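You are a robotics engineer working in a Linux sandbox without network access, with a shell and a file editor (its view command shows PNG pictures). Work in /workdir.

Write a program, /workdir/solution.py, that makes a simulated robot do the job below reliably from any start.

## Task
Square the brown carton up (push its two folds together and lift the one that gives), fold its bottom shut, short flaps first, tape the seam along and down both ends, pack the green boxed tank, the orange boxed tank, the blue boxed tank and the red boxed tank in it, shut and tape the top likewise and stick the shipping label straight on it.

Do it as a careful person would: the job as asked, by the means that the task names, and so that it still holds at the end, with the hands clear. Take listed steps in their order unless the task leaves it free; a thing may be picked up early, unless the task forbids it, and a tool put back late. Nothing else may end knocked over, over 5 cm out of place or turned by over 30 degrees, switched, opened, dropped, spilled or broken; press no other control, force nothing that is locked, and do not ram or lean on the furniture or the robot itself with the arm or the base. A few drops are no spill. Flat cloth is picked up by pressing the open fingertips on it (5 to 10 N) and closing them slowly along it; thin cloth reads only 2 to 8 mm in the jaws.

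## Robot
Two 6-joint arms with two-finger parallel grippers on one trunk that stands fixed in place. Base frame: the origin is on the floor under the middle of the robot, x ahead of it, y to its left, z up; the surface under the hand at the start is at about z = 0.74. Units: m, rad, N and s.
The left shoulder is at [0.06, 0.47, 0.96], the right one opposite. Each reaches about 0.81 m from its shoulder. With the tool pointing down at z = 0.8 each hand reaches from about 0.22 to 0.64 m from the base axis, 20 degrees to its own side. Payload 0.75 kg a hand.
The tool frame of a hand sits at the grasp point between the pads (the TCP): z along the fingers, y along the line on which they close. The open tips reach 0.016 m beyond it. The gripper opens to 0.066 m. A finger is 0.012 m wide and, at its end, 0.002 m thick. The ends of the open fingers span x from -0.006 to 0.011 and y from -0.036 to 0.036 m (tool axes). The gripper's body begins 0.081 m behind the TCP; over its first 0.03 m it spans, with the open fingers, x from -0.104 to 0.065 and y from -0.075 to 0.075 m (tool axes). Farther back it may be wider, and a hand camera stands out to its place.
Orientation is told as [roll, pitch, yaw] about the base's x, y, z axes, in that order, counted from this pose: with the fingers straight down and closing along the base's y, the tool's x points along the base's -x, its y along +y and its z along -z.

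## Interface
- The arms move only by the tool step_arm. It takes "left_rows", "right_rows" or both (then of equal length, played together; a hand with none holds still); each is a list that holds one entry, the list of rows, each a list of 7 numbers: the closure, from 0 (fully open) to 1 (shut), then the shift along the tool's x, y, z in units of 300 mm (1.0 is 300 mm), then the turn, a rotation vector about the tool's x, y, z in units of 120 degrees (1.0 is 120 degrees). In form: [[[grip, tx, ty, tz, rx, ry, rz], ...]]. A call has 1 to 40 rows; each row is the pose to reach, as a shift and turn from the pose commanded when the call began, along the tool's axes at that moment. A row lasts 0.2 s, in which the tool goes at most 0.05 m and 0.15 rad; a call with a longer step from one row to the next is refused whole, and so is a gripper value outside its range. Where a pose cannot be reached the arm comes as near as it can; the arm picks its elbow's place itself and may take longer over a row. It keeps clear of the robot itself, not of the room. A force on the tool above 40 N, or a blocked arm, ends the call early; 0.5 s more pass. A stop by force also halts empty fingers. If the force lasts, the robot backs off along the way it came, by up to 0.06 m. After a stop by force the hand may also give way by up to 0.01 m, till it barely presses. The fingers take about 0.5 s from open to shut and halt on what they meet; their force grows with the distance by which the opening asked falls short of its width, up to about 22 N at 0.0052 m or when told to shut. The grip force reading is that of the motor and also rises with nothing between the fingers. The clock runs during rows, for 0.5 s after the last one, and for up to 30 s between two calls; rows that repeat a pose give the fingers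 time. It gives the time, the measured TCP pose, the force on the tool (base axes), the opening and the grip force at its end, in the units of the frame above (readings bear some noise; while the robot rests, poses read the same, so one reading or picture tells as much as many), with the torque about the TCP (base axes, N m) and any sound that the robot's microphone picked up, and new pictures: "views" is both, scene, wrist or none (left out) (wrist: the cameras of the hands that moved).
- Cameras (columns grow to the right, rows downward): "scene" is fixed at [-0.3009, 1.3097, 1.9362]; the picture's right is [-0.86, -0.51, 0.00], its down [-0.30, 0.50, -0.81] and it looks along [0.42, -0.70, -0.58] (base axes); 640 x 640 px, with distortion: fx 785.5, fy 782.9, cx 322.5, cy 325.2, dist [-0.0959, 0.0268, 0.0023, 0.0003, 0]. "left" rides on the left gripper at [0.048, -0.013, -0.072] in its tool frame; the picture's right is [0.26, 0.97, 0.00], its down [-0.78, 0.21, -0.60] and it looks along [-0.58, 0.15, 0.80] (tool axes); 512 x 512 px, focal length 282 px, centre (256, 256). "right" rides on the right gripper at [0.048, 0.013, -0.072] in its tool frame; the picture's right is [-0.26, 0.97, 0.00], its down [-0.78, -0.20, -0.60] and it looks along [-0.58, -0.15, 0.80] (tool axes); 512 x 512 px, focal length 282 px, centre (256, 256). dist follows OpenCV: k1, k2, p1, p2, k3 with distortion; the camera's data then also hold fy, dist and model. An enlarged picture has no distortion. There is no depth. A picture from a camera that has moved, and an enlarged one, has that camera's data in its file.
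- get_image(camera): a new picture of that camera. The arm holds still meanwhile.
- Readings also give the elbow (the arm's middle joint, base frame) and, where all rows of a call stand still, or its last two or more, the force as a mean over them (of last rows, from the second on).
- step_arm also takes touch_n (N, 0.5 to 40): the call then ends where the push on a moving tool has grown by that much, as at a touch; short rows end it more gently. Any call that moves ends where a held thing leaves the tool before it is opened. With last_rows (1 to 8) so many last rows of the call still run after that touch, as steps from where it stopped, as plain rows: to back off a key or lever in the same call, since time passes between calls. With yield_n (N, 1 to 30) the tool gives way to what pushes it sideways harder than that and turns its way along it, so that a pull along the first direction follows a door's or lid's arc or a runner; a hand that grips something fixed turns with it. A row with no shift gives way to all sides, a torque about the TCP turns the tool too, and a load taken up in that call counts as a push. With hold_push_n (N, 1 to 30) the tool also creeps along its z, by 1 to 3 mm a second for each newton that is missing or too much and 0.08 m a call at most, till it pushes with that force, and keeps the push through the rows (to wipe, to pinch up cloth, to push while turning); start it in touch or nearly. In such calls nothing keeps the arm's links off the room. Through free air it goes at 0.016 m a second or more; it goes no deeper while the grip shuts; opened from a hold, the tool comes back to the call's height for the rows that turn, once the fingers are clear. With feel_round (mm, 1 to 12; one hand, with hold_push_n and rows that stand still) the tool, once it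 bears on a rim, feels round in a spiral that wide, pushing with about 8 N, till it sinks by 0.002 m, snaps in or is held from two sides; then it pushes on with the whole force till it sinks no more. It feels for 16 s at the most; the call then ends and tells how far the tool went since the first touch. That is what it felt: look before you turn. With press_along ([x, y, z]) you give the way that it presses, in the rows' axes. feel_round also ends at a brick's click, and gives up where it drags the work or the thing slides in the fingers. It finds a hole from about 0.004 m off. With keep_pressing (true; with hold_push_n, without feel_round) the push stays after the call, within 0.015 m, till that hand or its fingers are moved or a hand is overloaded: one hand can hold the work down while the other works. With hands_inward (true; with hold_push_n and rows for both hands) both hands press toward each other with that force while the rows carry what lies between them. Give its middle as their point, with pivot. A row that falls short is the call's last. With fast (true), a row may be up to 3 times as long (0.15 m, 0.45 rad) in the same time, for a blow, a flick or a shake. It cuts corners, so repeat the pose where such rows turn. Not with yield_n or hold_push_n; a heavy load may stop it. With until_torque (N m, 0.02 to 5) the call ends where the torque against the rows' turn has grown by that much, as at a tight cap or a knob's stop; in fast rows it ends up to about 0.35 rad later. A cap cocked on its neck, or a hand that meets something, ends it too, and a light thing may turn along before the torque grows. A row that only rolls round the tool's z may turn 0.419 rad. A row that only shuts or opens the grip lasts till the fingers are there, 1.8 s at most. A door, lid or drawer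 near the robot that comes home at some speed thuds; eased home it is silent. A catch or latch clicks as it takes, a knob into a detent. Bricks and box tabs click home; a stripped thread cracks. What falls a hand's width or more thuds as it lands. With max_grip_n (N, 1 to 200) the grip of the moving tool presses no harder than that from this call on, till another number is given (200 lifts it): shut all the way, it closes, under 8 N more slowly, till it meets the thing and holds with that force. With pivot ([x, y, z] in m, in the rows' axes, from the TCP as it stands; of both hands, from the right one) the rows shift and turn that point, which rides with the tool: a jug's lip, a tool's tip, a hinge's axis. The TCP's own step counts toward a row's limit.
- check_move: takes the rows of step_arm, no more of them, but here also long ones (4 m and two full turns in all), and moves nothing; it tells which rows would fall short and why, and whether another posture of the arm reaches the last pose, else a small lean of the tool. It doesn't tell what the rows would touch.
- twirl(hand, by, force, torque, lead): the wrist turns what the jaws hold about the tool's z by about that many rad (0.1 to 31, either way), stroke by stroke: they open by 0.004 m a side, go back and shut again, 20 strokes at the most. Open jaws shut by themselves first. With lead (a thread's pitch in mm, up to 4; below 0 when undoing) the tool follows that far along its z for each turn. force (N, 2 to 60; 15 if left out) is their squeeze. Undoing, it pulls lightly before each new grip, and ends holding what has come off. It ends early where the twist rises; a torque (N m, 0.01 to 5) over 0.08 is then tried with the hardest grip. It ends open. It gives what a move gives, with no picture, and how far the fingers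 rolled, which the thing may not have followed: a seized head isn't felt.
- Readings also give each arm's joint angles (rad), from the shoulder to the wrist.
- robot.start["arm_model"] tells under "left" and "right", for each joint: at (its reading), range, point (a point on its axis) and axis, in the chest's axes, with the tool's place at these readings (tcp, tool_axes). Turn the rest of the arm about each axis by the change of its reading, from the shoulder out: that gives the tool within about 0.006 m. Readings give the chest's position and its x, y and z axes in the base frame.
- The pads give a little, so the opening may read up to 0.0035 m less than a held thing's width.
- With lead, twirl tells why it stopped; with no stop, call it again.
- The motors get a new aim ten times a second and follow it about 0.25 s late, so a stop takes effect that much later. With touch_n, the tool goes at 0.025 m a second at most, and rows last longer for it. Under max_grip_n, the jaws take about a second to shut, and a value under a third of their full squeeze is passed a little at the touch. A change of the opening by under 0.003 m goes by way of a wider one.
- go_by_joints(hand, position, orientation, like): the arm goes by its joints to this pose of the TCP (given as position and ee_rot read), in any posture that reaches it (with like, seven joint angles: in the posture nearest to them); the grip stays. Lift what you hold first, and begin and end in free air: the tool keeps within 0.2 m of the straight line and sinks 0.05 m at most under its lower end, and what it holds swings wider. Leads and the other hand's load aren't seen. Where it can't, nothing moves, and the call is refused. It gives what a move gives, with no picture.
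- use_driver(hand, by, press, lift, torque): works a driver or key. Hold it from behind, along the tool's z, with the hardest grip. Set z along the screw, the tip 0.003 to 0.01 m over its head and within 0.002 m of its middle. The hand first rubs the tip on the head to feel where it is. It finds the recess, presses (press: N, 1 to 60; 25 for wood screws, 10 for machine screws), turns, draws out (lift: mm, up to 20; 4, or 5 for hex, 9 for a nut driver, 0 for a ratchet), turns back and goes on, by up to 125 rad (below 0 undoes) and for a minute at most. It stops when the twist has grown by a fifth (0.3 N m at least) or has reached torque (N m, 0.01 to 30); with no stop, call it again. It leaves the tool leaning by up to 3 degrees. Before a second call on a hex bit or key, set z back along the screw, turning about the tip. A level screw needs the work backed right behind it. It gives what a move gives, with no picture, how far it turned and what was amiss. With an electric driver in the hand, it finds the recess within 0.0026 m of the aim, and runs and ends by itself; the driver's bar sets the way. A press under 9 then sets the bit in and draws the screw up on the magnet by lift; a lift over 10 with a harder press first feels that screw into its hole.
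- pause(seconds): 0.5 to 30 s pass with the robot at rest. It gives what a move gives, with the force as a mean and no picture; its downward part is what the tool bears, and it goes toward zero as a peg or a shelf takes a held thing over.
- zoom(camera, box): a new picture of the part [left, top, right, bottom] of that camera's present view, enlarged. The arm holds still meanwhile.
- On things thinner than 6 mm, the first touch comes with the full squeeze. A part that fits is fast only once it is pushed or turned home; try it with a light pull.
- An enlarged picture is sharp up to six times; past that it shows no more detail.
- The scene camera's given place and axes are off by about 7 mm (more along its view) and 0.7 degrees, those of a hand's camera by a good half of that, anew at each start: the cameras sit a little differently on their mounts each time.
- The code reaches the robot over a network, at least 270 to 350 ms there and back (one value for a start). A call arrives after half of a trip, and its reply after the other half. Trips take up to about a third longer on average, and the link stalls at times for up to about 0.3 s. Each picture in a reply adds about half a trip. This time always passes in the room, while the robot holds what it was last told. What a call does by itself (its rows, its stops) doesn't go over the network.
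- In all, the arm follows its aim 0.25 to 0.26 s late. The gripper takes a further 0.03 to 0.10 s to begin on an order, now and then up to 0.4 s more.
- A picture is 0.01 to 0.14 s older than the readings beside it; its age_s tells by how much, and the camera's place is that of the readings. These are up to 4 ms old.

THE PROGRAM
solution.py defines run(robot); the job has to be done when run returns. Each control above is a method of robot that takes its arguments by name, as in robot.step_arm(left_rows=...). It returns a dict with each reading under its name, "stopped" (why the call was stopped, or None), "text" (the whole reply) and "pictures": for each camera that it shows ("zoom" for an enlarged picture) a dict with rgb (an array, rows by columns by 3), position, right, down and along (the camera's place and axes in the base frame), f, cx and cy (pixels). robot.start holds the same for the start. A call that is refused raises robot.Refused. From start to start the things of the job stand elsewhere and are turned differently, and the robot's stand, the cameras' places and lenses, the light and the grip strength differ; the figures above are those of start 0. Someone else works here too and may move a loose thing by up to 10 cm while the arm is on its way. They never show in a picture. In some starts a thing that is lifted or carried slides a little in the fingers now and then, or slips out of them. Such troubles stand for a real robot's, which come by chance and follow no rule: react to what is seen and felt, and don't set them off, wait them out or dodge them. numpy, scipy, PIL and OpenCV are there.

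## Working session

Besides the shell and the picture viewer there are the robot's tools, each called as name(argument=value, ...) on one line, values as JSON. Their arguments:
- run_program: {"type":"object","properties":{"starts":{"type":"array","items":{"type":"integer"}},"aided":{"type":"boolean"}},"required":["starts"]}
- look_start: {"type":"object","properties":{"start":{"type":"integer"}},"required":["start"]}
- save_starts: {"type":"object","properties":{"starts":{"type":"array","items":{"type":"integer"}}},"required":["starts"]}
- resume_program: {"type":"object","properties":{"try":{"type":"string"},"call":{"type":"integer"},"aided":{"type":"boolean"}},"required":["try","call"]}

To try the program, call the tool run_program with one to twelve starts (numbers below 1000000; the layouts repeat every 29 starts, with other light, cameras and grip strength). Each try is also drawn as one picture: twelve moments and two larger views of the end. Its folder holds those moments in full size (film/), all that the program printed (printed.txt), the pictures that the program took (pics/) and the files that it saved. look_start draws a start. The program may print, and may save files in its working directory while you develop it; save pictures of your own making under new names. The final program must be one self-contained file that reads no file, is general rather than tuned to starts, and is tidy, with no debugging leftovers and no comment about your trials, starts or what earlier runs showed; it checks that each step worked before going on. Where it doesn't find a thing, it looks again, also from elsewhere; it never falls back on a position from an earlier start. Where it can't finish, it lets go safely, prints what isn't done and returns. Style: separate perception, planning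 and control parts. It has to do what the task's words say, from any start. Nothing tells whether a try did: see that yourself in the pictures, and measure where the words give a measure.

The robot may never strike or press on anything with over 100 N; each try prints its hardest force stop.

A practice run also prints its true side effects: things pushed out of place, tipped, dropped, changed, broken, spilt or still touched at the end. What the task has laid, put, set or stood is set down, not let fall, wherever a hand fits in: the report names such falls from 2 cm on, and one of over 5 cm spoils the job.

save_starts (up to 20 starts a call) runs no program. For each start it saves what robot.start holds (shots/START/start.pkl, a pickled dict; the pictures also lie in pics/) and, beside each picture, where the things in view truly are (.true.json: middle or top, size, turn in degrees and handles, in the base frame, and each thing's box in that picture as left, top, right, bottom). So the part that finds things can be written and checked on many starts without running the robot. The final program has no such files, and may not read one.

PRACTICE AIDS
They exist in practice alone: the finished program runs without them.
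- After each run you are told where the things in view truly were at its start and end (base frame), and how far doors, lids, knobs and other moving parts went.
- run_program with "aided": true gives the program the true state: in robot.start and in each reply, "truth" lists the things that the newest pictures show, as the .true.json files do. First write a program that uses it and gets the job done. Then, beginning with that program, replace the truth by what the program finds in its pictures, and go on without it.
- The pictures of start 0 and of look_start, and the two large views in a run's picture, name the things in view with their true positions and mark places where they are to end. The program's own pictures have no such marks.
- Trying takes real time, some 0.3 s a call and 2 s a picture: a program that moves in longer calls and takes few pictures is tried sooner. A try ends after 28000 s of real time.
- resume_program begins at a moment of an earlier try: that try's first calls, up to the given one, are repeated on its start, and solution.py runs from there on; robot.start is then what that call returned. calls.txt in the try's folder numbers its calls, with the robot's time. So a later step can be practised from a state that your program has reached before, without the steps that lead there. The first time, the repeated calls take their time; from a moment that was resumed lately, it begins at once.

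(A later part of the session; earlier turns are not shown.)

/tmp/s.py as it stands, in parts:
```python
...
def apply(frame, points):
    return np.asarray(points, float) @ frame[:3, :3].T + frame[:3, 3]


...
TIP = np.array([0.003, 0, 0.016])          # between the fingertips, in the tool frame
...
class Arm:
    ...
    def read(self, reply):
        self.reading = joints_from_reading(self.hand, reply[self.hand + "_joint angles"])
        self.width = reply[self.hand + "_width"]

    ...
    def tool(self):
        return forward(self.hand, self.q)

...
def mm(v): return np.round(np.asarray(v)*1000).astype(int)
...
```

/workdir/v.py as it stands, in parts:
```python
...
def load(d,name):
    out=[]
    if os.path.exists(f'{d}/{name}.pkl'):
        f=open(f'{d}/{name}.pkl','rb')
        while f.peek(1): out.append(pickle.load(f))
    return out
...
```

```bash
cd /workdir; sed -n 490,630p src/7_job.py; sed -n 262,312p src/5_plans.py
```

```text
    bench.flaps = np.roll(bench.flaps, 4)
    bench.note_standing_carton(end)
    rig.set_jaws(right=FULL_OPENING)
    bench.find_carton()


def flare_long_flaps(bench, seen):
    """Bend the upper long flaps outward, both at once so that the carton stays put."""
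    rig, behind = bench.rig, SHORT / 2 - FLAP * np.sin(seen.form[1 + LONG_FLAPS]) - 0.017
    rig.set_jaws(left=0, right=0)
    bench.travel(inside_long_flaps(seen.frame, behind, 0.1))
    rig.move(paths([inside_long_flaps(seen.frame, *step) for step in ((behind, 0.068), ((0.09, 0.09), 0.061), ((0.122, 0.122), 0.055))]), speed=0.04)
    rig.wait(5)
    rig.move(paths([inside_long_flaps(seen.frame, (0.085, 0.085), z) for z in (0.07, 0.11)]), speed=0.06)
    rig.set_jaws(left=FULL_OPENING, right=FULL_OPENING)
    bench.flaps[LONG_FLAPS] = -16
    bench.note_standing_carton(seen.frame)


def grip_tank(bench, paint, tumbled):
    """Shut the left jaws on a tank; one that has tumbled may lie on its side. Returns the grip's lean and cant."""
    rig, options = bench.rig, {"swing": 1.47, "form": [0], "unsure": [0.006 * tumbled]}
    rig.set_jaws(left=FULL_OPENING)
    for _ in range(6):
        tool, lean, cant = plan_tank_grasp(bench.places[paint], bench.blocks(paint)[1:])
        bench.travel({"left": shifted(tool, 0.07 * EZ)}, rest=1)
        seen = locate(tank_parts(paint), bench.places[paint], [rig.picture("left")], **options)
        seen = seen if seen.good else bench.find(paint, tank_parts(paint), ["left"], 52, 0.28, **options)
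        tool = seen.frame @ inverse(bench.places[paint]) @ tool
        moved = not is_near(seen.frame, bench.places[paint], 0.012, 6)
        bench.note(paint, level(tool @ inverse(tank_grip(lean, cant)), TABLE + TANK[2] / 2))
        if not moved:
            break
    rig.move({"left": shifted(tool, 0.025 * EZ)}, speed=0.08)
    rig.settle("left")
    rig.move({"left": tool}, speed=0.04)
    rig.set_jaws(left=0)
    return lean, cant


def take_tank(bench, paint, tumbled=False):
    """Lift a tank with the left hand; one that only canted jaws reach is first drawn nearer."""
    rig = bench.rig
    for _ in range(3):
        lean, cant = grip_tank(bench, paint, tumbled)
        if not cant:
            rig["left"].carry(paint, tank_grip(lean))
            del bench.obstacles[paint]
            return rig.shift({"left": 0.06 * EZ}, speed=0.08)
        nearer = 0.05 * unit((SHOULDER["left"] - rig["left"].tip) * (1, 1, 0))
        rig.shift({"left": nearer}, speed=0.04)
        rig.set_jaws(left=FULL_OPENING)
        rig.shift({"left": 0.06 * EZ}, speed=0.08)
        bench.note(paint, shifted(bench.places[paint], nearer))
    raise Trouble(f"the {paint} tank is out of reach")


def set_tank_down(bench, place):
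    rig, paint, tool = bench.rig, bench.rig["left"].held, place @ bench.rig["left"].grip
    bench.travel({"left": shifted(tool, 0.06 * EZ)})
    rig.settle("left")
    rig.move({"left": tool}, speed=0.05)
    rig["left"].carry(None)
    rig.set_jaws(left=FULL_OPENING)
    rig.shift({"left": 0.06 * EZ}, speed=0.1)
    bench.note(paint, place)


def clear_work_area(bench):
    """Set tanks that are in the way further to the left; if that isn't enough, all of them, the outer ones first."""
    places = bench.places
    corner = bench.edge, max(apply(places[paint], box(-TANK / 2, TANK / 2))[:, 1].max() for paint in TANK_PAINTS)
    flat = roomy_place(places["carton"], bench.edge, bench.blocks("carton")[1:])

    def further(paint):
        return plan_set_down(places[paint], corner, bench.blocks(paint)[1:])

    chosen = [paint for paint in TANK_PAINTS if in_the_way(places[paint], flat)]
    if any(further(paint)[1, 3] < NEAREST_TANK for paint in chosen):
        chosen = TANK_PAINTS
    for paint in sorted(chosen, key=lambda paint: -places[paint][1, 3]):
        place = further(paint)
        for tumbled in (False, True) * (place is not places[paint]):
            with recovering(bench):
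                take_tank(bench, paint, tumbled)
                set_tank_down(bench, place)
                break


def stow_tank(bench, berth):
    """Lower the held tank into the carton, feeling for a gap if it meets another; shove the one before aside and set it down."""
    rig, arm, carton = bench.rig, bench.rig["left"], bench.find_carton(["right"]).frame
    at = partial(in_carton, carton, arm.grip)

    def sinks(y, height):
        rig.move({"left": at(y, height)}, speed=0.04)
        return arm.tool[2, 3] < arm.goal[2, 3] + 0.011

    bench.travel({"left": at(berth[0], 0.205)})
    rig.move({"left": [at(berth[0], 0.11), at(berth[0], 0.055)]}, speed=0.08)
    if apart(arm.tool, arm.goal)[0] > 0.015:
        raise Trouble("the tank doesn't go into the carton")
    for y in (berth[0], *np.sign(berth[0]) * np.array([0.02, 0.049, 0.006, -0.014, -0.03, -0.048, 0])):
        if sinks(y, 0.055) and sinks(y, 0.026) and sinks(y, 0.011):
            for y in berth[1:]:
                sinks(y, 0.011)
            rig.move({"left": in_carton(carton, tank_grip(), y, -0.001)}, speed=0.04)
            break
        sinks(y, 0.055 if y else 0.04)
    arm.carry(None)
    rig.set_jaws(left=0.058)
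    rig.move({"left": at(y, 0.055)}, speed=0.05)
    rig.move({"left": [at(y, 0.11), at(y, 0.205)]}, speed=0.12)


def pack_tank(bench, paint, berth):
    """Get a tank into the carton; after a setback, look for it there and then on the table."""
    for tumbled in (False, True, True, True):
        with recovering(bench):
            take_tank(bench, paint, tumbled)
            stow_tank(bench, berth)
            return
        carton = bench.find_carton(["right"]).frame
        if shows_inside(paint, carton, bench.look(["left"], carton[:3, 3], 80, 0.3, azimuth=-90, spin=180)):
            return
        bench.note(paint, bench.find(paint, tank_parts(paint), ["left"], 55, 0.34, swing=1.47, form=[0], unsure=[0.006]).frame)
    raise Trouble(f"the {paint} tank can't be packed")


def pack(bench):
    """Stand the tanks side by side across the carton."""
    flare_long_flaps(bench, bring_carton(bench, PACK_SPOT))
    bench.park("right")
    for paint, berth in zip(TANK_PAINTS, BERTHS):
        pack_tank(bench, paint, berth)


def shut_top(bench):
    bring_carton(bench, bench.work_spot)
    shut_flaps(bench)

                - np.abs([dip - 59, cant, skew, swivel, aside - 0.012]) @ (0.008, 0.004, 0.003, 0.0005, 0.3)), dip, way
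    return best_of(plan, dips, (0, -4, 4), (0, -6, -12, -18), (0, -12), (0.012, 0, -0.012, -0.024))


def tank_grip(lean=30, cant=0):
    """The tool in a tank's frame: leaning along it, so that the hand fits between the long flaps. Canted, it reaches further."""
    return tip_at((0.037, 0, TANK[2] / 2 - 0.016 - 0.015 * sin(abs(cant))), turn(cant * DEG * EX) @ pointing(0, 90 - lean))


def plan_tank_grasp(tank, blocks):
    """The pose in which the left hand takes a tank best, from either end, with its lean and cant."""
    def plan(half, lean, cant):
        tool = tank @ pose(rotation=turn(half * np.pi * EZ)) @ tank_grip(lean, cant)
        way = [shifted(tool, 0.07 * EZ), tool]
        return (min(comfort("left", way), 0.13) + 10 * min(clearance("left", way, FULL_OPENING, blocks), 0.005)
                - 0.005 * abs(lean - 30) - 0.1 * bool(cant) - 0.001 * abs(cant)), tool, lean, cant
    return best_of(plan, (0, 1), (30, 24, 36, 18, 12), (0, -12, 12, -24, 24))


def plan_set_down(start, corner, blocks):
    """A free place for a tank, as far left as the table's near left corner allows."""
    places = np.array([pose((x, y, start[2, 3]), rotation) for rotation in (turn(yaw * DEG * EZ) for yaw in range(-120, 60, 15))
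                       for x in corner[0] + np.arange(0.04, 0.32, 0.01) for y in np.arange(start[1, 3], corner[1], 0.01)])
    footprint = np.array([(x, y, 0, 1) for x in np.linspace(-0.075, 0.075, 9) for y in np.linspace(-0.046, 0.046, 5)])
    points = (places @ footprint.T).transpose(0, 2, 1)[..., :3]
    low, high = points.min(axis=1), points.max(axis=1)
    free = (gaps_to(points, 0.004, blocks).min(axis=1) > 0) & (low[:, 0] > corner[0]) & (high[:, 1] < corner[1] + 0.025)
    free &= low[:, 1] > (footprint @ start.T)[:, 1].min() + 0.008
    cost = 0.1 * np.linalg.norm(places[:, :3, 3] - start[:3, 3], axis=1) - low[:, 1]
    for place in places[free][np.argsort(cost[free])[:200]]:
        tools = [shifted(place @ tank_grip(), z * EZ) for z in (0.07, 0)]
        if comfort("left", tools) > 0.2 and clearance("left", tools, FULL_OPENING, blocks) > 0:
            return place
    return start


def inside_long_flaps(carton, xs, z):
    """The shut fingers of both hands behind their long flaps, so far from the seam and so high over the hinges."""
    return {hand: carton @ tip_at((side * x, 0, LONG_HINGE + z), pointing(90 + 90 * side, 70, 180))
            for (hand, side), x in zip(SIDE.items(), xs)}


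def in_carton(carton, grip, y, height):
    """The left hand holding a tank across the carton, so high over its floor. Above the flaps it spares its reach."""
    x, dip = (np.interp(height, (0.11, 0.205), values) for values in ((-0.007, 0.022), (60, 52)))
    tool = pose(rotation=pointing(180, dip))
    corners = apply(tool @ inverse(grip), box(-TANK / 2, TANK / 2))
    return carton @ shifted(tool, (x - corners[:, 0].mean(), y, height - SHORT_HINGE - corners[:, 2].min()))


def pinch(label, x, z, pitch, swing):
```

```bash
cd /workdir; ./v.py calls 064:87 '258-330' kf | cut -c1-220 | head -80
```

```text
# 87
258 515  
260 523  
261 524  
262 525  
263 526  
264 538  
265 69  
267 588 K23,-38,188/1  
268 589 K-6,-37,32/1  
271 585 K-6,-36,-15/1  
272 596 K-6,-36,-23/1  
273 600 K-7,-34,-25/1  
274 601 K-7,-34,-25/1  
275 602 K-7,-34,-25/1  
276 512 K-7,-34,-25/1  
277 515 K75,-32,-25/1  
279 523 K75,-32,-25/1  
280 525 K75,-32,-25/1  
281 526 K75,-32,-25/1  
282 538 K75,-32,-25/1  
283 69 K75,-32,-25/1  
285 588 K-7,-34,-25/1 K24,36,189/1  
286 589 K-7,-34,-25/1 K-6,34,32/1  
291 585 K-8,-51,-24/1 K-3,51,-15/0  
292 596 K-8,-51,-24/1 K-3,50,-24/0  
293 600 K-8,-51,-24/1 K-3,50,-24/0  
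294 601 K-8,-51,-24/1 K-3,50,-24/0  
295 602 K-8,-51,-24/1 K-3,50,-24/0  
296 512 K-8,-51,-24/1 K-3,50,-24/0  
297 515 K-9,-51,-24/1 K-2,50,-24/0  
299 523 K-9,-51,-24/1 K-2,50,-24/0  
301 524 K-9,-51,-24/1 K-2,50,-24/0  
302 525 K-9,-51,-24/1 K-2,50,-24/0  
303 526 K-9,-51,-24/1 K-2,50,-24/0  
304 538 K-9,-51,-24/1 K-2,50,-24/0  
305 69 K-9,-51,-24/1 K-2,50,-24/0  
307 588 K-8,-51,-24/1 K-3,50,-24/0 K20,-25,193/0  
308 589 K-8,-51,-24/1 K-3,50,-24/0 K-7,-27,35/0  
330 585 K-12,-45,-24/6 K-3,48,-24/-2 K0,35,19/-1  
```

```bash
cd /workdir; ./v.py calls 064:87 '262-312' ckfl | cut -c1-240; grep -n "BERTHS\|PACK_SPOT" src/*.py
```

```text
# 87
262 525 C410,-12,792 az182 th88.3 t0 L292,7,-28 F0,0,2  
263 526 C410,-12,792 az182 th88.3 t0 L291,7,-28 F0,1,4  
264 538 C410,-12,792 az182 th88.3 t0 L289,5,32 F0,1,-4  
265 69 C410,-12,792 az182 th88.3 t0 L288,4,33 F0,1,-4  
267 588 C410,-12,792 az182 th88.3 t0 K23,-38,188/1 L-14,-36,197 F7,6,-3  
268 589 C410,-12,792 az182 th88.3 t0 K-6,-37,32/1 L-43,-37,35 F-2,-2,1  
271 585 C410,-12,792 az182 th88.3 t0 K-6,-36,-15/1 L-43,-36,-12 F0,0,1  
272 596 C410,-12,792 az182 th88.3 t0 K-6,-36,-23/1 L-44,-37,-19 F2,3,4  
273 600 C410,-12,792 az182 th88.3 t0 K-7,-34,-25/1 L-42,-35,-25 F0,-1,1  
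274 601 C410,-12,792 az182 th88.3 t0 K-7,-34,-25/1 L-44,-35,28 F1,0,-3  
275 602 C410,-12,792 az182 th88.3 t0 K-7,-34,-25/1 L-14,-35,193 F-5,-5,1  
276 512 C410,-12,792 az182 th88.3 t0 K-7,-34,-25/1 L-13,-35,192 F-4,-3,-1  
277 515 C415,-93,792 az182 th88.3 t0 K75,-32,-25/1 L444,61,44 F-4,-3,-1  
279 523 C415,-93,792 az182 th88.3 t0 K75,-32,-25/1 L445,62,-4 F-2,0,2  
280 525 C415,-93,792 az182 th88.3 t0 K75,-32,-25/1 L447,63,-28 F-1,0,1  
281 526 C415,-93,792 az182 th88.3 t0 K75,-32,-25/1 L447,63,-28 F0,0,3  
282 538 C415,-93,792 az182 th88.3 t0 K75,-32,-25/1 L447,62,32 F1,2,-4  
283 69 C415,-93,792 az182 th88.3 t0 K75,-32,-25/1 L446,61,32 F1,0,-4  
285 588 C410,-12,792 az182 th88.3 t0 K-7,-34,-25/1 K24,36,189/1 L-14,36,195 F7,5,-2  
286 589 C410,-12,792 az182 th88.3 t0 K-7,-34,-25/1 K-6,34,32/1 L-44,32,34 F-1,-1,3  
291 585 C422,-12,792 az183 th88.3 t0 K-8,-51,-24/1 K-3,51,-15/0 L-42,36,-15 F-8,-6,-3  
292 596 C422,-12,792 az183 th88.3 t0 K-8,-51,-24/1 K-3,50,-24/0 L-41,36,-22 F1,0,3  
293 600 C421,-12,792 az183 th88.3 t0 K-8,-51,-24/1 K-3,50,-24/0 L-41,37,-25 F4,2,2  
294 601 C421,-12,792 az183 th88.3 t0 K-8,-51,-24/1 K-3,50,-24/0 L-44,37,31 F0,0,-3  
295 602 C421,-12,792 az183 th88.3 t0 K-8,-51,-24/1 K-3,50,-24/0 L-16,38,195 F-7,-4,1  
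296 512 C421,-12,792 az183 th88.3 t0 K-8,-51,-24/1 K-3,50,-24/0 L-15,40,194 F-1,-1,-2  
297 515 C421,-12,792 az183 th88.3 t0 K-9,-51,-24/1 K-2,50,-24/0 L332,-125,40 F-3,-5,-3  
299 523 C421,-12,792 az183 th88.3 t0 K-9,-51,-24/1 K-2,50,-24/0 L333,-123,-4 F0,-1,3  
301 524 C421,-12,792 az183 th88.3 t0 K-9,-51,-24/1 K-2,50,-24/0 L333,-126,-2 F-2,-5,-2  
302 525 C421,-12,792 az183 th88.3 t0 K-9,-51,-24/1 K-2,50,-24/0 L334,-124,-27 F1,-2,2  
303 526 C421,-12,792 az183 th88.3 t0 K-9,-51,-24/1 K-2,50,-24/0 L335,-125,-27 F-1,-1,4  
304 538 C421,-12,792 az183 th88.3 t0 K-9,-51,-24/1 K-2,50,-24/0 L333,-127,32 F1,0,-3  
305 69 C421,-12,792 az183 th88.3 t0 K-9,-51,-24/1 K-2,50,-24/0 L333,-127,33 F0,0,-4  
307 588 C421,-12,792 az183 th88.3 t0 K-8,-51,-24/1 K-3,50,-24/0 K20,-25,193/0 L-14,-25,207 F6,7,-3  
308 589 C421,-12,792 az183 th88.3 t0 K-8,-51,-24/1 K-3,50,-24/0 K-7,-27,35/0 L-42,-27,44 F-1,-2,1  
312 585 C422,-13,792 az183 th88.3 t0 K-9,-50,-24/0 K-3,51,-24/0 K-8,-23,36/-1 L-46,-24,38 F1,0,-4  
src/5_plans.py:8:PACK_SPOT = (0.406, -0.011, 183)
src/5_plans.py:10:BERTHS = ([-0.036], [0.034, -0.04, 0.038], [-0.027, 0.04, -0.037], [0.028])    # each tank's way along the carton's floor
src/7_job.py:473:    end, dips = spot(PACK_SPOT, TABLE + OUTSIDE[2]), np.array([42, 50])
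src/7_job.py:621:    flare_long_flaps(bench, bring_carton(bench, PACK_SPOT))
src/7_job.py:623:    for paint, berth in zip(TANK_PAINTS, BERTHS):
```

```bash
cd /workdir; cat /tmp/h.py; cat /tmp/c5.py; python3 /tmp/c5.py 064 | cut -c1-250
```

```text
import sys; sys.argv=['v']; exec(open('/workdir/v.py').read().split("if __name__")[0])
import sys; runs=sys.argv[1:]
exec(open('/tmp/h.py').read())
for run in runs:
  for d in sorted(glob.glob(f'runs/{run}*')):
    R=[r for r in load(d,'rec') if 'left_width' in r and r['who'].startswith(('stow_tank','sinks'))]
    if not R: continue
    l0=R[0]['who']; G=[]; last=None
    for r in R:
        if r['who']==l0 and last!=l0: G.append([])
        G[-1].append(r); last=r['who']
    line=[]
    for g in G[:4]:
        g=[r for r in g if carton(r['truth'])]; c0=carton(g[0]['truth']); N0=inverse(spot((*c0[0][:2],c0[1]),c0[0][2]))
        moves=np.array([apply(N0,carton(r['truth'])[0]) for r in g])
        held=[r for r in g if r['left_width']<.056]; r=held[min(3,len(held)-1)]
        tip=apply(inverse(r['carton'])@tool(r,'left'),TIP)
        ks=[apply(N0,t['centre']) for t in r['truth'] if t['name']=='boxed tank']; k=min(ks,key=lambda p:np.linalg.norm(p-tip-(.02,0,0)))
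        line.append(f"x{mm(k[0])}/tip{mm(tip[0])} cx{mm(moves[np.abs(moves[:,0]).argmax(),0])} cy{mm(moves[:,1].min())}..{mm(moves[:,1].max())}".ljust(30))
    print(d[5:8],d[14:],*line,sep=' | ')
064 | 63 | x-12/tip-43 cx0 cy0..0         | x-12/tip-43 cx0 cy0..0         | x-5/tip-43 cx-1 cy0..2         | x-11/tip-42 cx-2 cy0..3       
064 | 66 | x-6/tip-45 cx0 cy0..1          | x-9/tip-44 cx-1 cy0..0         | x-8/tip-44 cx-2 cy-4..0        | x-8/tip-44 cx-1 cy0..1        
064 | 68 | x-8/tip-44 cx0 cy0..0          | x-7/tip-43 cx0 cy-1..0         | x-7/tip-45 cx-2 cy-2..1        | x-5/tip-44 cx0 cy0..1         
064 | 71 | x-8/tip-45 cx0 cy0..0          | x-7/tip-44 cx0 cy0..0          | x-5/tip-44 cx-2 cy-3..1        | x-7/tip-44 cx-1 cy0..2        
064 | 72 | x-8/tip-44 cx0 cy0..0          | x-6/tip-44 cx0 cy0..0          | x-6/tip-43 cx-2 cy-3..0        | x-8/tip-44 cx-2 cy0..0        
064 | 73 | x-4/tip-43 cx0 cy0..0          | x-4/tip-44 cx0 cy-1..0         | x-3/tip-43 cx-3 cy-3..0        | x-6/tip-43 cx0 cy0..0         
064 | 75 | x-8/tip-42 cx0 cy0..0          | x-5/tip-39 cx0 cy0..0          | x-5/tip-41 cx-4 cy-8..0        | x-4/tip-42 cx-1 cy0..2        
064 | 76 | x-9/tip-44 cx0 cy0..0          | x-8/tip-43 cx-1 cy0..0         | x-10/tip-45 cx-2 cy-3..0       | x-7/tip-43 cx-1 cy0..1        
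064 | 87 | x-6/tip-43 cx0 cy0..0          | x-6/tip-44 cx-1 cy-39..0       | x-10/tip-48 cx-12 cy-5..0      | x-12/tip-51 cx0 cy0..0        
```

```bash
cd /workdir; cat > /tmp/q1.py <<'E'
exec(open('/tmp/h.py').read())
d='runs/064_start87'
R=load(d,'rec')
for r in R:
    if 'left_width' in r and 284<=r['n']<=296:
        print(r['n'], r['who'], 'tip',mm(apply(tool(r,'left'),TIP)), 'F',np.round(r['left_ft_force'],1),'w',r['left_width'], r.get('stopped'))
        for t in r['truth']:
            if t['name'] in('boxed tank','brown carton') or 'top flap' in t['name'] or 'wall' in t['name']:
                print('     ',t['name'],mm(t['centre']),{k:v for k,v in t.items() if k not in('name','centre','box','size','handles')})
E
python3 /tmp/q1.py 2>&1 | cut -c1-200 | head -120
```

```text
285 stow_tank:588 tip 368,-28,988 F [-4.9  6.8 -2.5] w 0.0501 None
      brown carton 415,-93,792 {'yaw': -178.0, 'tilt': 90, 'foot_top_z': [0.742, 0.843]}
      boxed tank 444,-17,767 {'yaw': -87.0, 'tilt': 5, 'foot_top_z': [0.744, 0.791]}
      boxed tank 372,11,981 {'yaw': -87.0, 'tilt': 8, 'foot_top_z': [0.952, 1.009]}
      boxed tank 482,330,761 {'yaw': 173.0, 'tilt': 0, 'foot_top_z': [0.74, 0.782]}
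      boxed tank 459,461,761 {'yaw': 29.0, 'tilt': 0, 'foot_top_z': [0.74, 0.782]}
      brown carton right top flap 283,-17,880 {'moves': 'turns', 'axis': [-0.07, 1.0, 0.0], 'pivot': [0.283, -0.017, 0.839], 'now': -0.0, 'shut_open': [90.0, 0.0]}
      brown carton front top flap 416,-105,882 {'moves': 'turns', 'axis': [-1.0, -0.04, 0.0], 'pivot': [0.415, -0.093, 0.843], 'now': -16.9, 'shut_open': [90.0, 0.0]}
      brown carton back top flap 403,82,882 {'moves': 'turns', 'axis': [1.0, 0.04, 0.0], 'pivot': [0.404, 0.07, 0.843], 'now': -16.7, 'shut_open': [90.0, 0.0]}
      brown carton left top flap 536,-6,880 {'moves': 'turns', 'axis': [0.07, -1.0, 0.0], 'pivot': [0.536, -0.006, 0.839], 'now': 0.0, 'shut_open': [90.0, 0.0]}
      brown carton right wall 283,-17,792 {'moves': 'turns', 'axis': [0.0, 0.0, -1.0], 'pivot': [0.29, -0.097, 0.792], 'now': 88.3, 'shut_open': [90.0, 0.0]}
      brown carton back wall 404,70,792 {'moves': 'turns', 'axis': [0.0, 0.0, -1.0], 'pivot': [0.279, 0.063, 0.792], 'now': 91.7, 'shut_open': [90.0, 0.0]}
      brown carton left wall 536,-6,792 {'moves': 'turns', 'axis': [0.0, 0.0, -1.0], 'pivot': [0.529, 0.074, 0.792], 'now': 88.3, 'shut_open': [90.0, 0.0]}
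286 stow_tank:589 tip 373,-58,828 F [ 1.4 -1.3  2.6] w 0.0501 None
      brown carton 415,-93,792 {'yaw': -178.0, 'tilt': 90, 'foot_top_z': [0.742, 0.843]}
      boxed tank 444,-17,767 {'yaw': -87.0, 'tilt': 5, 'foot_top_z': [0.744, 0.791]}
      boxed tank 376,-19,824 {'yaw': -87.0, 'tilt': 0, 'foot_top_z': [0.803, 0.845]}
      boxed tank 482,330,761 {'yaw': 173.0, 'tilt': 0, 'foot_top_z': [0.74, 0.782]}
      boxed tank 459,461,761 {'yaw': 29.0, 'tilt': 0, 'foot_top_z': [0.74, 0.782]}
      brown carton front top flap 416,-105,882 {'moves': 'turns', 'axis': [-1.0, -0.04, 0.0], 'pivot': [0.415, -0.093, 0.843], 'now': -16.9, 'shut_open': [90.0, 0.0]}
      brown carton right top flap 283,-17,880 {'moves': 'turns', 'axis': [-0.07, 1.0, 0.0], 'pivot': [0.283, -0.017, 0.839], 'now': -0.0, 'shut_open': [90.0, 0.0]}
      brown carton right wall 283,-17,792 {'moves': 'turns', 'axis': [0.0, 0.0, -1.0], 'pivot': [0.29, -0.097, 0.792], 'now': 88.3, 'shut_open': [90.0, 0.0]}
      brown carton back wall 404,70,792 {'moves': 'turns', 'axis': [0.0, 0.0, -1.0], 'pivot': [0.279, 0.063, 0.792], 'now': 91.7, 'shut_open': [90.0, 0.0]}
      brown carton back top flap 403,82,882 {'moves': 'turns', 'axis': [1.0, 0.04, 0.0], 'pivot': [0.404, 0.07, 0.843], 'now': -16.7, 'shut_open': [90.0, 0.0]}
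      brown carton left top flap 536,-6,880 {'moves': 'turns', 'axis': [0.07, -1.0, 0.0], 'pivot': [0.536, -0.006, 0.839], 'now': 0.0, 'shut_open': [90.0, 0.0]}
      brown carton left wall 536,-6,792 {'moves': 'turns', 'axis': [0.0, 0.0, -1.0], 'pivot': [0.529, 0.074, 0.792], 'now': 88.3, 'shut_open': [90.0, 0.0]}
287 sinks:585 tip 373,-58,827 F [ 0.9 -0.7  1.3] w 0.0501 None
      brown carton 415,-93,792 {'yaw': -178.0, 'tilt': 90, 'foot_top_z': [0.742, 0.843]}
      boxed tank 444,-17,767 {'yaw': -87.0, 'tilt': 5, 'foot_top_z': [0.744, 0.791]}
      boxed tank 376,-19,824 {'yaw': -87.0, 'tilt': 0, 'foot_top_z': [0.803, 0.845]}
      boxed tank 482,330,761 {'yaw': 173.0, 'tilt': 0, 'foot_top_z': [0.74, 0.782]}
      boxed tank 459,461,761 {'yaw': 29.0, 'tilt': 0, 'foot_top_z': [0.74, 0.782]}
      brown carton front top flap 416,-105,882 {'moves': 'turns', 'axis': [-1.0, -0.04, 0.0], 'pivot': [0.415, -0.093, 0.843], 'now': -16.9, 'shut_open': [90.0, 0.0]}
      brown carton right top flap 283,-17,880 {'moves': 'turns', 'axis': [-0.07, 1.0, 0.0], 'pivot': [0.283, -0.017, 0.839], 'now': -0.0, 'shut_open': [90.0, 0.0]}
      brown carton right wall 283,-17,792 {'moves': 'turns', 'axis': [0.0, 0.0, -1.0], 'pivot': [0.29, -0.097, 0.792], 'now': 88.3, 'shut_open': [90.0, 0.0]}
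      brown carton back wall 404,70,792 {'moves': 'turns', 'axis': [0.0, 0.0, -1.0], 'pivot': [0.279, 0.063, 0.792], 'now': 91.7, 'shut_open': [90.0, 0.0]}
      brown carton back top flap 403,82,882 {'moves': 'turns', 'axis': [1.0, 0.04, 0.0], 'pivot': [0.404, 0.07, 0.843], 'now': -16.7, 'shut_open': [90.0, 0.0]}
      brown carton left top flap 536,-6,880 {'moves': 'turns', 'axis': [0.07, -1.0, 0.0], 'pivot': [0.536, -0.006, 0.839], 'now': 0.0, 'shut_open': [90.0, 0.0]}
      brown carton left wall 536,-6,792 {'moves': 'turns', 'axis': [0.0, 0.0, -1.0], 'pivot': [0.529, 0.074, 0.792], 'now': 88.3, 'shut_open': [90.0, 0.0]}
288 sinks:585 tip 373,-58,800 F [ 2.  -0.5  1.7] w 0.0501 None
      brown carton 415,-93,792 {'yaw': -178.0, 'tilt': 90, 'foot_top_z': [0.742, 0.843]}
      boxed tank 444,-17,767 {'yaw': -87.0, 'tilt': 5, 'foot_top_z': [0.744, 0.791]}
      boxed tank 376,-19,797 {'yaw': -87.0, 'tilt': 0, 'foot_top_z': [0.775, 0.818]}
      boxed tank 482,330,761 {'yaw': 173.0, 'tilt': 0, 'foot_top_z': [0.74, 0.782]}
      boxed tank 459,461,761 {'yaw': 29.0, 'tilt': 0, 'foot_top_z': [0.74, 0.782]}
      brown carton front top flap 416,-105,882 {'moves': 'turns', 'axis': [-1.0, -0.04, 0.0], 'pivot': [0.415, -0.093, 0.843], 'now': -16.9, 'shut_open': [90.0, 0.0]}
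      brown carton right wall 283,-17,792 {'moves': 'turns', 'axis': [0.0, 0.0, -1.0], 'pivot': [0.29, -0.097, 0.792], 'now': 88.3, 'shut_open': [90.0, 0.0]}
      brown carton right top flap 283,-17,880 {'moves': 'turns', 'axis': [-0.07, 1.0, 0.0], 'pivot': [0.283, -0.017, 0.839], 'now': -0.0, 'shut_open': [90.0, 0.0]}
      brown carton back wall 404,70,792 {'moves': 'turns', 'axis': [0.0, 0.0, -1.0], 'pivot': [0.279, 0.063, 0.792], 'now': 91.7, 'shut_open': [90.0, 0.0]}
      brown carton back top flap 403,82,882 {'moves': 'turns', 'axis': [1.0, 0.04, 0.0], 'pivot': [0.404, 0.07, 0.843], 'now': -16.7, 'shut_open': [90.0, 0.0]}
      brown carton left wall 536,-6,792 {'moves': 'turns', 'axis': [0.0, 0.0, -1.0], 'pivot': [0.529, 0.074, 0.792], 'now': 88.3, 'shut_open': [90.0, 0.0]}
      brown carton left top flap 536,-6,880 {'moves': 'turns', 'axis': [0.07, -1.0, 0.0], 'pivot': [0.536, -0.006, 0.839], 'now': 0.0, 'shut_open': [90.0, 0.0]}
289 sinks:585 tip 372,-56,784 F [ 1.  -1.9  2. ] w 0.0501 None
      brown carton 415,-93,792 {'yaw': -178.0, 'tilt': 90, 'foot_top_z': [0.742, 0.843]}
      boxed tank 444,-17,767 {'yaw': -87.0, 'tilt': 5, 'foot_top_z': [0.744, 0.791]}
      boxed tank 375,-18,781 {'yaw': -87.0, 'tilt': 0, 'foot_top_z': [0.76, 0.802]}
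      boxed tank 482,330,761 {'yaw': 173.0, 'tilt': 0, 'foot_top_z': [0.74, 0.782]}
      boxed tank 459,461,761 {'yaw': 29.0, 'tilt': 0, 'foot_top_z': [0.74, 0.782]}
      brown carton right wall 283,-17,792 {'moves': 'turns', 'axis': [0.0, 0.0, -1.0], 'pivot': [0.29, -0.097, 0.792], 'now': 88.3, 'shut_open': [90.0, 0.0]}
      brown carton front top flap 416,-105,882 {'moves': 'turns', 'axis': [-1.0, -0.04, 0.0], 'pivot': [0.415, -0.093, 0.843], 'now': -16.9, 'shut_open': [90.0, 0.0]}
      brown carton back wall 404,70,792 {'moves': 'turns', 'axis': [0.0, 0.0, -1.0], 'pivot': [0.279, 0.063, 0.792], 'now': 91.7, 'shut_open': [90.0, 0.0]}
      brown carton right top flap 283,-17,880 {'moves': 'turns', 'axis': [-0.07, 1.0, 0.0], 'pivot': [0.283, -0.017, 0.839], 'now': -0.0, 'shut_open': [90.0, 0.0]}
      brown carton back top flap 403,82,882 {'moves': 'turns', 'axis': [1.0, 0.04, 0.0], 'pivot': [0.404, 0.07, 0.843], 'now': -16.7, 'shut_open': [90.0, 0.0]}
      brown carton left wall 536,-6,792 {'moves': 'turns', 'axis': [0.0, 0.0, -1.0], 'pivot': [0.529, 0.074, 0.792], 'now': 88.3, 'shut_open': [90.0, 0.0]}
      brown carton left top flap 536,-6,880 {'moves': 'turns', 'axis': [0.07, -1.0, 0.0], 'pivot': [0.536, -0.006, 0.839], 'now': 0.0, 'shut_open': [90.0, 0.0]}
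290 sinks:585 tip 442,-59,788 F [-7.9  8.6  1.8] w 0.0501 None
      brown carton 455,-93,792 {'yaw': -177.0, 'tilt': 90, 'foot_top_z': [0.742, 0.843]}
      boxed tank 499,-18,768 {'yaw': -86.0, 'tilt': 0, 'foot_top_z': [0.747, 0.789]}
      boxed tank 446,-20,784 {'yaw': -87.0, 'tilt': 1, 'foot_top_z': [0.763, 0.806]}
      boxed tank 482,330,761 {'yaw': 173.0, 'tilt': 0, 'foot_top_z': [0.74, 0.782]}
      boxed tank 459,461,761 {'yaw': 29.0, 'tilt': 0, 'foot_top_z': [0.74, 0.782]}
      brown carton front top flap 456,-105,882 {'moves': 'turns', 'axis': [-1.0, -0.05, 0.0], 'pivot': [0.455, -0.093, 0.843], 'now': -16.8, 'shut_open': [90.0, 0.0]}
      brown carton back wall 443,70,792 {'moves': 'turns', 'axis': [0.0, 0.0, -1.0], 'pivot': [0.318, 0.063, 0.792], 'now': 91.7, 'shut_open': [90.0, 0.0]}
      brown carton right wall 322,-17,792 {'moves': 'turns', 'axis': [0.0, 0.0, -1.0], 'pivot': [0.33, -0.097, 0.792], 'now': 88.3, 'shut_open': [90.0, 0.0]}
      brown carton left wall 576,-5,792 {'moves': 'turns', 'axis': [0.0, 0.0, -1.0], 'pivot': [0.568, 0.075, 0.792], 'now': 88.3, 'shut_open': [90.0, 0.0]}
      brown carton right top flap 322,-17,880 {'moves': 'turns', 'axis': [-0.08, 1.0, 0.0], 'pivot': [0.322, -0.017, 0.839], 'now': -0.0, 'shut_open': [90.0, 0.0]}
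      brown carton left top flap 576,-5,880 {'moves': 'turns', 'axis': [0.08, -1.0, 0.0], 'pivot': [0.576, -0.005, 0.839], 'now': 0.0, 'shut_open': [90.0, 0.0]}
      brown carton back top flap 442,82,882 {'moves': 'turns', 'axis': [1.0, 0.05, 0.0], 'pivot': [0.443, 0.07, 0.843], 'now': -16.7, 'shut_open': [90.0, 0.0]}
291 sinks:585 tip 369,-56,779 F [ 6.3 -7.5 -3.4] w 0.0501 None
      brown carton 429,-93,792 {'yaw': -177.0, 'tilt': 90, 'foot_top_z': [0.742, 0.843]}
      boxed tank 474,-18,768 {'yaw': -86.0, 'tilt': 0, 'foot_top_z': [0.747, 0.789]}
      boxed tank 372,-17,777 {'yaw': -87.0, 'tilt': 1, 'foot_top_z': [0.755, 0.798]}
      boxed tank 482,330,761 {'yaw': 173.0, 'tilt': 0, 'foot_top_z': [0.74, 0.782]}
      boxed tank 459,461,761 {'yaw': 29.0, 'tilt': 0, 'foot_top_z': [0.74, 0.782]}
      brown carton right wall 296,-18,792 {'moves': 'turns', 'axis': [0.0, 0.0, -1.0], 'pivot': [0.304, -0.098, 0.792], 'now': 88.3, 'shut_open': [90.0, 0.0]}
      brown carton front top flap 429,-105,882 {'moves': 'turns', 'axis': [-1.0, -0.05, 0.0], 'pivot': [0.429, -0.093, 0.843], 'now': -16.8, 'shut_open': [90.0, 0.0]}
      brown carton right top flap 296,-18,880 {'moves': 'turns', 'axis': [-0.08, 1.0, 0.0], 'pivot': [0.296, -0.018, 0.839], 'now': -0.3, 'shut_open': [90.0, 0.0]}
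      brown carton back wall 416,70,792 {'moves': 'turns', 'axis': [0.0, 0.0, -1.0], 'pivot': [0.292, 0.062, 0.792], 'now': 91.7, 'shut_open': [90.0, 0.0]}
      brown carton back top flap 416,81,882 {'moves': 'turns', 'axis': [1.0, 0.05, 0.0], 'pivot': [0.416, 0.07, 0.843], 'now': -16.7, 'shut_open': [90.0, 0.0]}
      brown carton left wall 549,-6,792 {'moves': 'turns', 'axis': [0.0, 0.0, -1.0], 'pivot': [0.541, 0.074, 0.792], 'now': 88.3, 'shut_open': [90.0, 0.0]}
      brown carton left top flap 549,-6,880 {'moves': 'turns', 'axis': [0.08, -1.0, 0.0], 'pivot': [0.549, -0.006, 0.839], 'now': 0.0, 'shut_open': [90.0, 0.0]}
292 stow_tank:596 tip 369,-56,771 F [0.  1.  2.6] w 0.0501 None
      brown carton 428,-94,792 {'yaw': -177.0, 'tilt': 90, 'foot_top_z': [0.742, 0.843]}
      boxed tank 473,-18,768 {'yaw': -86.0, 'tilt': 0, 'foot_top_z': [0.747, 0.789]}
      boxed tank 372,-17,768 {'yaw': -87.0, 'tilt': 0, 'foot_top_z': [0.747, 0.79]}
      boxed tank 482,330,761 {'yaw': 173.0, 'tilt': 0, 'foot_top_z': [0.74, 0.782]}
      boxed tank 459,461,761 {'yaw': 29.0, 'tilt': 0, 'foot_top_z': [0.74, 0.782]}
      brown carton right wall 295,-18,792 {'moves': 'turns', 'axis': [0.0, 0.0, -1.0], 'pivot': [0.303, -0.098, 0.792], 'now': 88.3, 'shut_open': [90.0, 0.0]}
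      brown carton front top flap 428,-105,882 {'moves': 'turns', 'axis': [-1.0, -0.05, 0.0], 'pivot': [0.428, -0.094, 0.843], 'now': -16.8, 'shut_open': [90.0, 0.0]}
      brown carton right top flap 295,-18,880 {'moves': 'turns', 'axis': [-0.08, 1.0, 0.0], 'pivot': [0.295, -0.018, 0.839], 'now': -0.7, 'shut_open': [90.0, 0.0]}
      brown carton back wall 416,70,792 {'moves': 'turns', 'axis': [0.0, 0.0, -1.0], 'pivot': [0.291, 0.062, 0.792], 'now': 91.7, 'shut_open': [90.0, 0.0]}
      brown carton back top flap 415,81,882 {'moves': 'turns', 'axis': [1.0, 0.05, 0.0], 'pivot': [0.416, 0.07, 0.843], 'now': -16.7, 'shut_open': [90.0, 0.0]}
      brown carton left wall 549,-6,792 {'moves': 'turns', 'axis': [0.0, 0.0, -1.0], 'pivot': [0.541, 0.074, 0.792], 'now': 88.3, 'shut_open': [90.0, 0.0]}
      brown carton left top flap 549,-6,880 {'moves': 'turns', 'axis': [0.08, -1.0, 0.0], 'pivot': [0.549, -0.006, 0.839], 'now': 0.0, 'shut_open': [90.0, 0.0]}
293 stow_tank:600 tip 368,-55,768 F [-2.   4.   2.3] w 0.0582 None
      brown carton 427,-94,792 {'yaw': -177.0, 'tilt': 90, 'foot_top_z': [0.742, 0.843]}
      boxed tank 472,-18,768 {'yaw': -86.0, 'tilt': 0, 'foot_top_z': [0.747, 0.789]}
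      boxed tank 371,-17,768 {'yaw': -87.0, 'tilt': 0, 'foot_top_z': [0.747, 0.789]}
      boxed tank 482,330,761 {'yaw': 173.0, 'tilt': 0, 'foot_top_z': [0.74, 0.782]}
      boxed tank 459,461,761 {'yaw': 29.0, 'tilt': 0, 'foot_top_z': [0.74, 0.782]}
      brown carton right wall 294,-18,792 {'moves': 'turns', 'axis': [0.0, 0.0, -1.0], 'pivot': [0.302, -0.098, 0.792], 'now': 88.3, 'shut_open': [90.0, 0.0]}
      brown carton front top flap 428,-105,882 {'moves': 'turns', 'axis': [-1.0, -0.05, 0.0], 'pivot': [0.427, -0.094, 0.843], 'now': -16.8, 'shut_open': [90.0, 0.0]}
      brown carton right top flap 294,-18,880 {'moves': 'turns', 'axis': [-0.08, 1.0, 0.0], 'pivot': [0.294, -0.018, 0.839], 'now': -0.7, 'shut_open': [90.0, 0.0]}
      brown carton back wall 415,70,792 {'moves': 'turns', 'axis': [0.0, 0.0, -1.0], 'pivot': [0.29, 0.062, 0.792], 'now': 91.7, 'shut_open': [90.0, 0.0]}
      brown carton back top flap 414,81,882 {'moves': 'turns', 'axis': [1.0, 0.05, 0.0], 'pivot': [0.415, 0.07, 0.843], 'now': -16.7, 'shut_open': [90.0, 0.0]}
      brown carton left wall 548,-6,792 {'moves': 'turns', 'axis': [0.0, 0.0, -1.0], 'pivot': [0.54, 0.074, 0.792], 'now': 88.3, 'shut_open': [90.0, 0.0]}
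      brown carton left top flap 548,-6,880 {'moves': 'turns', 'axis': [0.08, -1.0, 0.0], 'pivot': [0.548, -0.006, 0.839], 'now': 0.0, 'shut_open': [90.0, 0.0]}
294 stow_tank:601 tip 368,-58,825 F [ 0.4  0.5 -3.4] w 0.0582 None
      brown carton 427,-94,792 {'yaw': -177.0, 'tilt': 90, 'foot_top_z': [0.742, 0.843]}
      boxed tank 472,-18,768 {'yaw': -86.0, 'tilt': 0, 'foot_top_z': [0.747, 0.789]}
```

```bash
cd /workdir; python3 /tmp/c5.py 05 060 061 062 063 2>/dev/null | sed 's/tip-[0-9]*//g; s/  */ /g' | cut -c1-120; sed -n 1,135p src/7_job.py
```

```text
# ======================================================================
# Control: the steps of the job
# ======================================================================

SURVEY_VIEWS = np.array([(120, 45, 0.38, -100), (-10, 40, 0.37, 0), (10, 40, 0.4, -150), (40, 40, 0.4, -130),
                         (55, 40, 0.4, 90), (100, 40, 0.36, 90)])
NO_PUSH = {hand: np.zeros(3) for hand in HANDS}
LONG_FLAPS, SHORT_FLAPS = np.array([0, 2]), np.array([1, 3])      # the upper ones, the left hand's first


class Bench:
    """The robot with what it knows of the things on the table, and its ways of looking for them."""

    def __init__(self, robot):
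        self.rig = Rig(robot)
        self.edge = 0.24                    # where the table begins
        self.flaps = np.zeros(8)            # the angles (degrees) at which the carton's flaps are expected
        self.places = {}
        self.gun_home = self.gun_dip = None  # where the tape gun belongs, and how it is gripped
        self.obstacles = {"unknown": [block((0.2, -0.6, TABLE), (0.8, 0.55, TABLE + 0.06))]}

    @property
    def work_spot(self):
        return work_spot(self.edge, self.places["gun"])

    def note(self, name, frame, extents=None):
        self.places[name] = frame
        self.obstacles[name] = [block(*extent, frame) for extent in extents or EXTENTS[name]]

    def note_carton(self, frame, parts):
        corners = np.vstack([part for _, part in parts])
        self.note("carton", frame, [(corners.min(axis=0), corners.max(axis=0))])

    def note_standing_carton(self, frame, form=None):
        form = np.r_[0, self.flaps * DEG] if form is None else form
        self.note_carton(frame, carton_parts(np.r_[form[0], np.maximum(form[1:], 0)]))
        self.obstacles["flaps"] = [block_of(apply(frame, corners))
                                   for (_, corners), angle in zip(carton_parts(form)[1::3], self.flaps) if angle <= 0]

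    def blocks(self, *without):
        return furniture(self.edge) + [one for name, own in self.obstacles.items() if name not in without for one in own]

    def travel(self, tools, **options):
        for hand, tool in tools.items():
            self.rig.travel(hand, tool, self.blocks(), **options)

    def park(self, *hands):
        self.travel({hand: PARKED[hand] for hand in hands})

    def look(self, hands, target, dip, distance, aside=0, azimuth=None, spin=0):
        """Pictures of a target; each hand looks from its own side, or so many degrees aside of that."""
        there = []
        for hand in hands:
            away = np.subtract(target, SHOULDER[hand])
            wish = (np.arctan2(away[1], away[0]) / DEG + aside if azimuth is None else azimuth, dip, distance, spin)
            tool = vantage(hand, np.array(target), np.array(wish), self.blocks(), self.rig.beside(hand))
            if tool is not None:
                self.travel({hand: tool}, rest=1)
                there.append(hand)
        return [self.rig.picture(hand) for hand in there]

    def find(self, name, model, hands, dip, distance, middle=np.zeros(3), **options):
        """Look for a thing round its last known place, or where a part of it showed, from one side after another."""
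        near = hint = self.places[name]
        earlier = []
        for aside, lower, further in ((0, 0, 0), (30, 6, 0.03), (-30, 6, 0.06), (0, 0, 0.14), (-15, 12, 0.02), (55, -8, 0.04)):
            new = self.look(hands, apply(hint, middle), dip - lower, distance + further, aside)
            for pictures in [new] + [earlier + new] * bool(earlier):
                seen = locate(model, near, pictures, radius=0.22 if earlier else 0.13, **options)
                if seen.good:
                    return seen
            earlier, hint = new, seen.frame if seen.support > 0.3 else near
        raise Trouble(f"the {name} {'tank ' * (name in TANK_PAINTS)}isn't to be seen")

    def find_lying_carton(self, angle):
        seen = self.find("carton", lying_parts, HANDS, 45, 0.4, np.array([0, -0.08, 0.02]), form=[angle * DEG], unsure=[0.2])
        self.note_carton(seen.frame, lying_parts(seen.form))
        return seen.frame, seen.form[0] / DEG

    def find_carton(self, hands=HANDS):
        unsure = np.r_[0.1, np.repeat([0.15, 0.03], 4) * (self.flaps < 90)]
        seen = self.find("carton", carton_parts, hands, 38, 0.42, form=np.r_[0, self.flaps * DEG], unsure=unsure)
        self.note_standing_carton(seen.frame, seen.form)
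        return seen

    def check_carton(self):
        """The carton's frame as both hands saw it, unless the left one now sees it elsewhere."""
        before = self.places["carton"]
        if is_near(self.find_carton(["left"]).frame, before, 0.008, 3):
            self.places["carton"] = before
        return self.places["carton"]

    def seam_is_taped(self):
        carton = self.places["carton"]
        pictures = (self.look(["left"], apply(carton, (0, 0.08, 0.04)), 40, 0.28, azimuth=-55)
                    + self.look(["right"], apply(carton, (0, -0.1, 0.03)), 35, 0.26, azimuth=100, spin=90))
        carton = locate(carton_parts, carton, pictures, form=np.r_[0, self.flaps * DEG], unsure=np.r_[0.1, np.zeros(8)], radius=0.03).frame
        return untaped_spots(top_of(carton), pictures) == 0

    def survey(self):
        """Calibrate the arms on the flat carton and find all things."""
        rig, middle, pictures = self.rig, np.array([0.44, -0.06, TABLE]), []
        self.park("right")
        for hand, side in SIDE.items():
            own = [picture for azimuth, dip, distance, spin in SURVEY_VIEWS
                   for picture in self.look([hand], middle, dip, distance, azimuth=-side * azimuth, spin=-side * spin)]
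            rig[hand].gain = colour_gain([picture.raw for picture in own])
            pictures += own
            self.park(hand)
        calibrate(rig.arms, pictures, {}, [40])
        flat = next(search(flat_parts(()), pose(middle + 0.06 * EY), 0.18, 0.5, pictures))
        flat = calibrate(rig.arms, pictures, {"carton": (flat_parts(()), flat)}, [40, 18])[0]["carton"]
        things = {"carton": (flat_parts(()), flat)}
        areas = {"left": pose((0.46, flat[1, 3] + 0.29, TABLE + TANK[2] / 2)), "right": pose((0.53, flat[1, 3] - 0.4, TABLE + GUN_HEIGHT))}
        wide = {hand: [picture for aside in (-25, 25) for picture in self.look([hand], area[:3, 3], 55, 0.38, aside)]
                for hand, area in areas.items()}
        wanted = [(paint, tank_parts(paint), "left", areas["left"], {"swing": 1.47}) for paint in TANK_PAINTS]
        wanted += [("gun", gun_parts, "right", areas["right"], {}),
                   ("label", label_parts, "right", pose((0.6, -0.48, TABLE + LABEL_HEIGHT)), {"context": feeder_parts})]
        for name, model, hand, near, options in wanted:
            self.places[name], seen = near, locate(model, near, wide[hand], radius=0.2, **options)
            seen = seen if seen.good else self.find(name, model, [hand], 55, 0.36, **options)
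            things[name] = model(())[::2], seen.frame
        frames, agreeing = calibrate(rig.arms, pictures + wide["left"] + wide["right"], things, [10, 6])
        if min(agreeing.values()) < 7:
            raise Trouble("the arms can't be calibrated on what the cameras show")
        self.edge, self.obstacles = table_edge(pictures), {}
        self.note_carton(frames.pop("carton"), flat_parts(()))
        for name, frame in frames.items():
            self.note(name, frame)


def let_go(bench):
```

```bash
cd /workdir; for r in 058 059 060 061 062 063; do python3 /tmp/c5.py $r 2>&1 | tail -12 | sed 's/\/tip-[0-9]*//g; s/  */ /g' | cut -c1-120; done
```

```text
059 | 10 | x-14 cx0 cy0..0 | x-12 cx0 cy0..0 | x-16 cx0 cy-1..0 | x-14 cx0 cy0..0 
059 | 15 | x-17 cx0 cy0..0 | x-14 cx0 cy0..0 | x-15 cx-2 cy-3..0 | x-18 cx0 cy-1..0 
059 | 3 | x-20 cx0 cy0..0 | x-16 cx-1 cy0..0 | x-19 cx0 cy0..0 | x-16 cx0 cy0..0 
059 | 4 | x-15 cx0 cy0..0 | x-13 cx-1 cy0..0 | x-16 cx-1 cy-3..0 | x-18 cx-1 cy-1..0 
060 | 0 | x-17 cx0 cy0..0 | x-12 cx0 cy0..0 | x-17 cx-1 cy-1..0 | x-12 cx0 cy0..0 
060 | 12 | x-14 cx-1 cy0..0 | x-17 cx0 cy0..0 | x-14 cx0 cy-1..0 | x-12 cx0 cy0..0 
060 | 13 | x-16 cx0 cy0..0 | x-15 cx0 cy0..0 | x-18 cx-1 cy-1..0 | x-14 cx-2 cy0..2 
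060 | 14 | x-14 cx0 cy0..0 | x-12 cx0 cy0..0 | x-16 cx-2 cy-2..0 | x-14 cx0 cy0..0 
060 | 17 | x-12 cx0 cy0..0 | x-6 cx0 cy0..0 | x-13 cx0 cy-1..0 | x-14 cx0 cy0..0 
060 | 3 | x-16 cx-1 cy0..0 | x-14 cx-1 cy0..0 | x-14 cx0 cy-1..0 | x-14 cx0 cy0..0 
060 | 4 | x-19 cx0 cy0..0 | x-9 cx0 cy0..0 | x-13 cx0 cy-1..0 | x-19 cx0 cy-1..0 
061 | 18 | x-15 cx0 cy0..0 | x-12 cx0 cy0..0 | x-10 cx-1 cy-1..0 | x-14 cx0 cy0..0 
061 | 32 | x-15 cx0 cy0..0 | x-15 cx0 cy0..0 | x-19 cx0 cy0..0 | x-16 cx0 cy0..0 
061 | 34 | x-15 cx-2 cy-1..0 | x-22 cx0 cy0..0 | x-17 cx-1 cy-2..0 | x-19 cx0 cy0..0 
061 | 35 | x-10 cx0 cy0..0 | x-17 cx0 cy0..0 | x-15 cx-1 cy-2..0 | x-16 cx-2 cy-2..0 
061 | 36 | x-16 cx0 cy0..0 | x-18 cx0 cy0..0 | x-12 cx-1 cy-3..0 | x-19 cx1 cy0..2 
061 | 37 | x-13 cx0 cy0..0 | x-13 cx0 cy0..0 | x-15 cx0 cy-1..0 | x-15 cx0 cy0..0 
061 | 39 | x-15 cx0 cy0..0 | x-18 cx0 cy0..0 | x-16 cx-1 cy-2..0 | x-15 cx0 cy-1..0 
061 | 40 | x-17 cx0 cy0..0 | x-15 cx0 cy0..0 | x-13 cx-3 cy-3..0 | x-16 cx0 cy0..0 
062 | 42 | x-9 cx0 cy0..0 | x-12 cx0 cy0..0 | x-16 cx-2 cy-2..1 | x-12 cx0 cy0..1 
062 | 46 | x-12 cx0 cy0..0 | x-12 cx-1 cy-5..0 | x-13 cx-1 cy-1..0 | x-15 cx0 cy-1..0 
062 | 59 | x-17 cx0 cy0..0 | x-11 cx0 cy-1..0 | x-10 cx0 cy0..0 | x-14 cx-1 cy0..1 
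062 | 60 | x-11 cx0 cy0..0 | x-14 cx0 cy0..0 | x-14 cx-2 cy-2..1 | x-13 cx0 cy0..2 
062 | 65 | x-14 cx0 cy0..0 | x-13 cx0 cy0..0 | x-16 cx-1 cy-1..1 | x-14 cx0 cy0..0 
062 | 67 | x-16 cx0 cy0..0 | x-17 cx-4 cy-5..0 | x-10 cx-1 cy-3..0 | x-12 cx-1 cy-1..0 
062 | 69 | x-20 cx0 cy0..0 | x-18 cx-2 cy-3..0 | x-15 cx-2 cy-1..1 | x-11 cx-2 cy0..4 
062 | 74 | x-16 cx0 cy0..0 | x-15 cx0 cy0..0 | x-13 cx-1 cy-2..1 | x-17 cx-1 cy0..3 
063 | 44 | x-12 cx0 cy0..0 | x-12 cx0 cy0..0 | x-8 cx-4 cy-5..0 | x-13 cx-1 cy0..0 
063 | 46 | x-12 cx0 cy0..0 | x-12 cx0 cy0..0 | x-12 cx-1 cy-1..0 | x-12 cx-1 cy0..0 
063 | 58 | x-13 cx0 cy0..0 | x-10 cx0 cy0..0 | x-15 cx-3 cy-5..0 | x-11 cx-1 cy0..0 
063 | 62 | x-13 cx0 cy0..0 | x-13 cx0 cy-1..0 | x-13 cx-1 cy-4..2 | x-12 cx-1 cy0..0 
063 | 63 | x-16 cx0 cy0..0 | x-19 cx-2 cy-48..0 | x-15 cx-7 cy-2..0 | x-22 cx-1 cy-1..0 
063 | 64 | x-15 cx-2 cy-3..0 | x-14 cx-1 cy0..0 | x-9 cx-3 cy-7..1 | x-11 cx-2 cy-4..0 
063 | 68 | x-14 cx0 cy0..0 | x-15 cx0 cy0..0 | x-12 cx-1 cy0..3 | x-14 cx-1 cy0..0 
063 | 70 | x-12 cx0 cy0..0 | x-4 cx0 cy-1..0 | x-6 cx-1 cy0..4 | x-9 cx-1 cy0..1 
```

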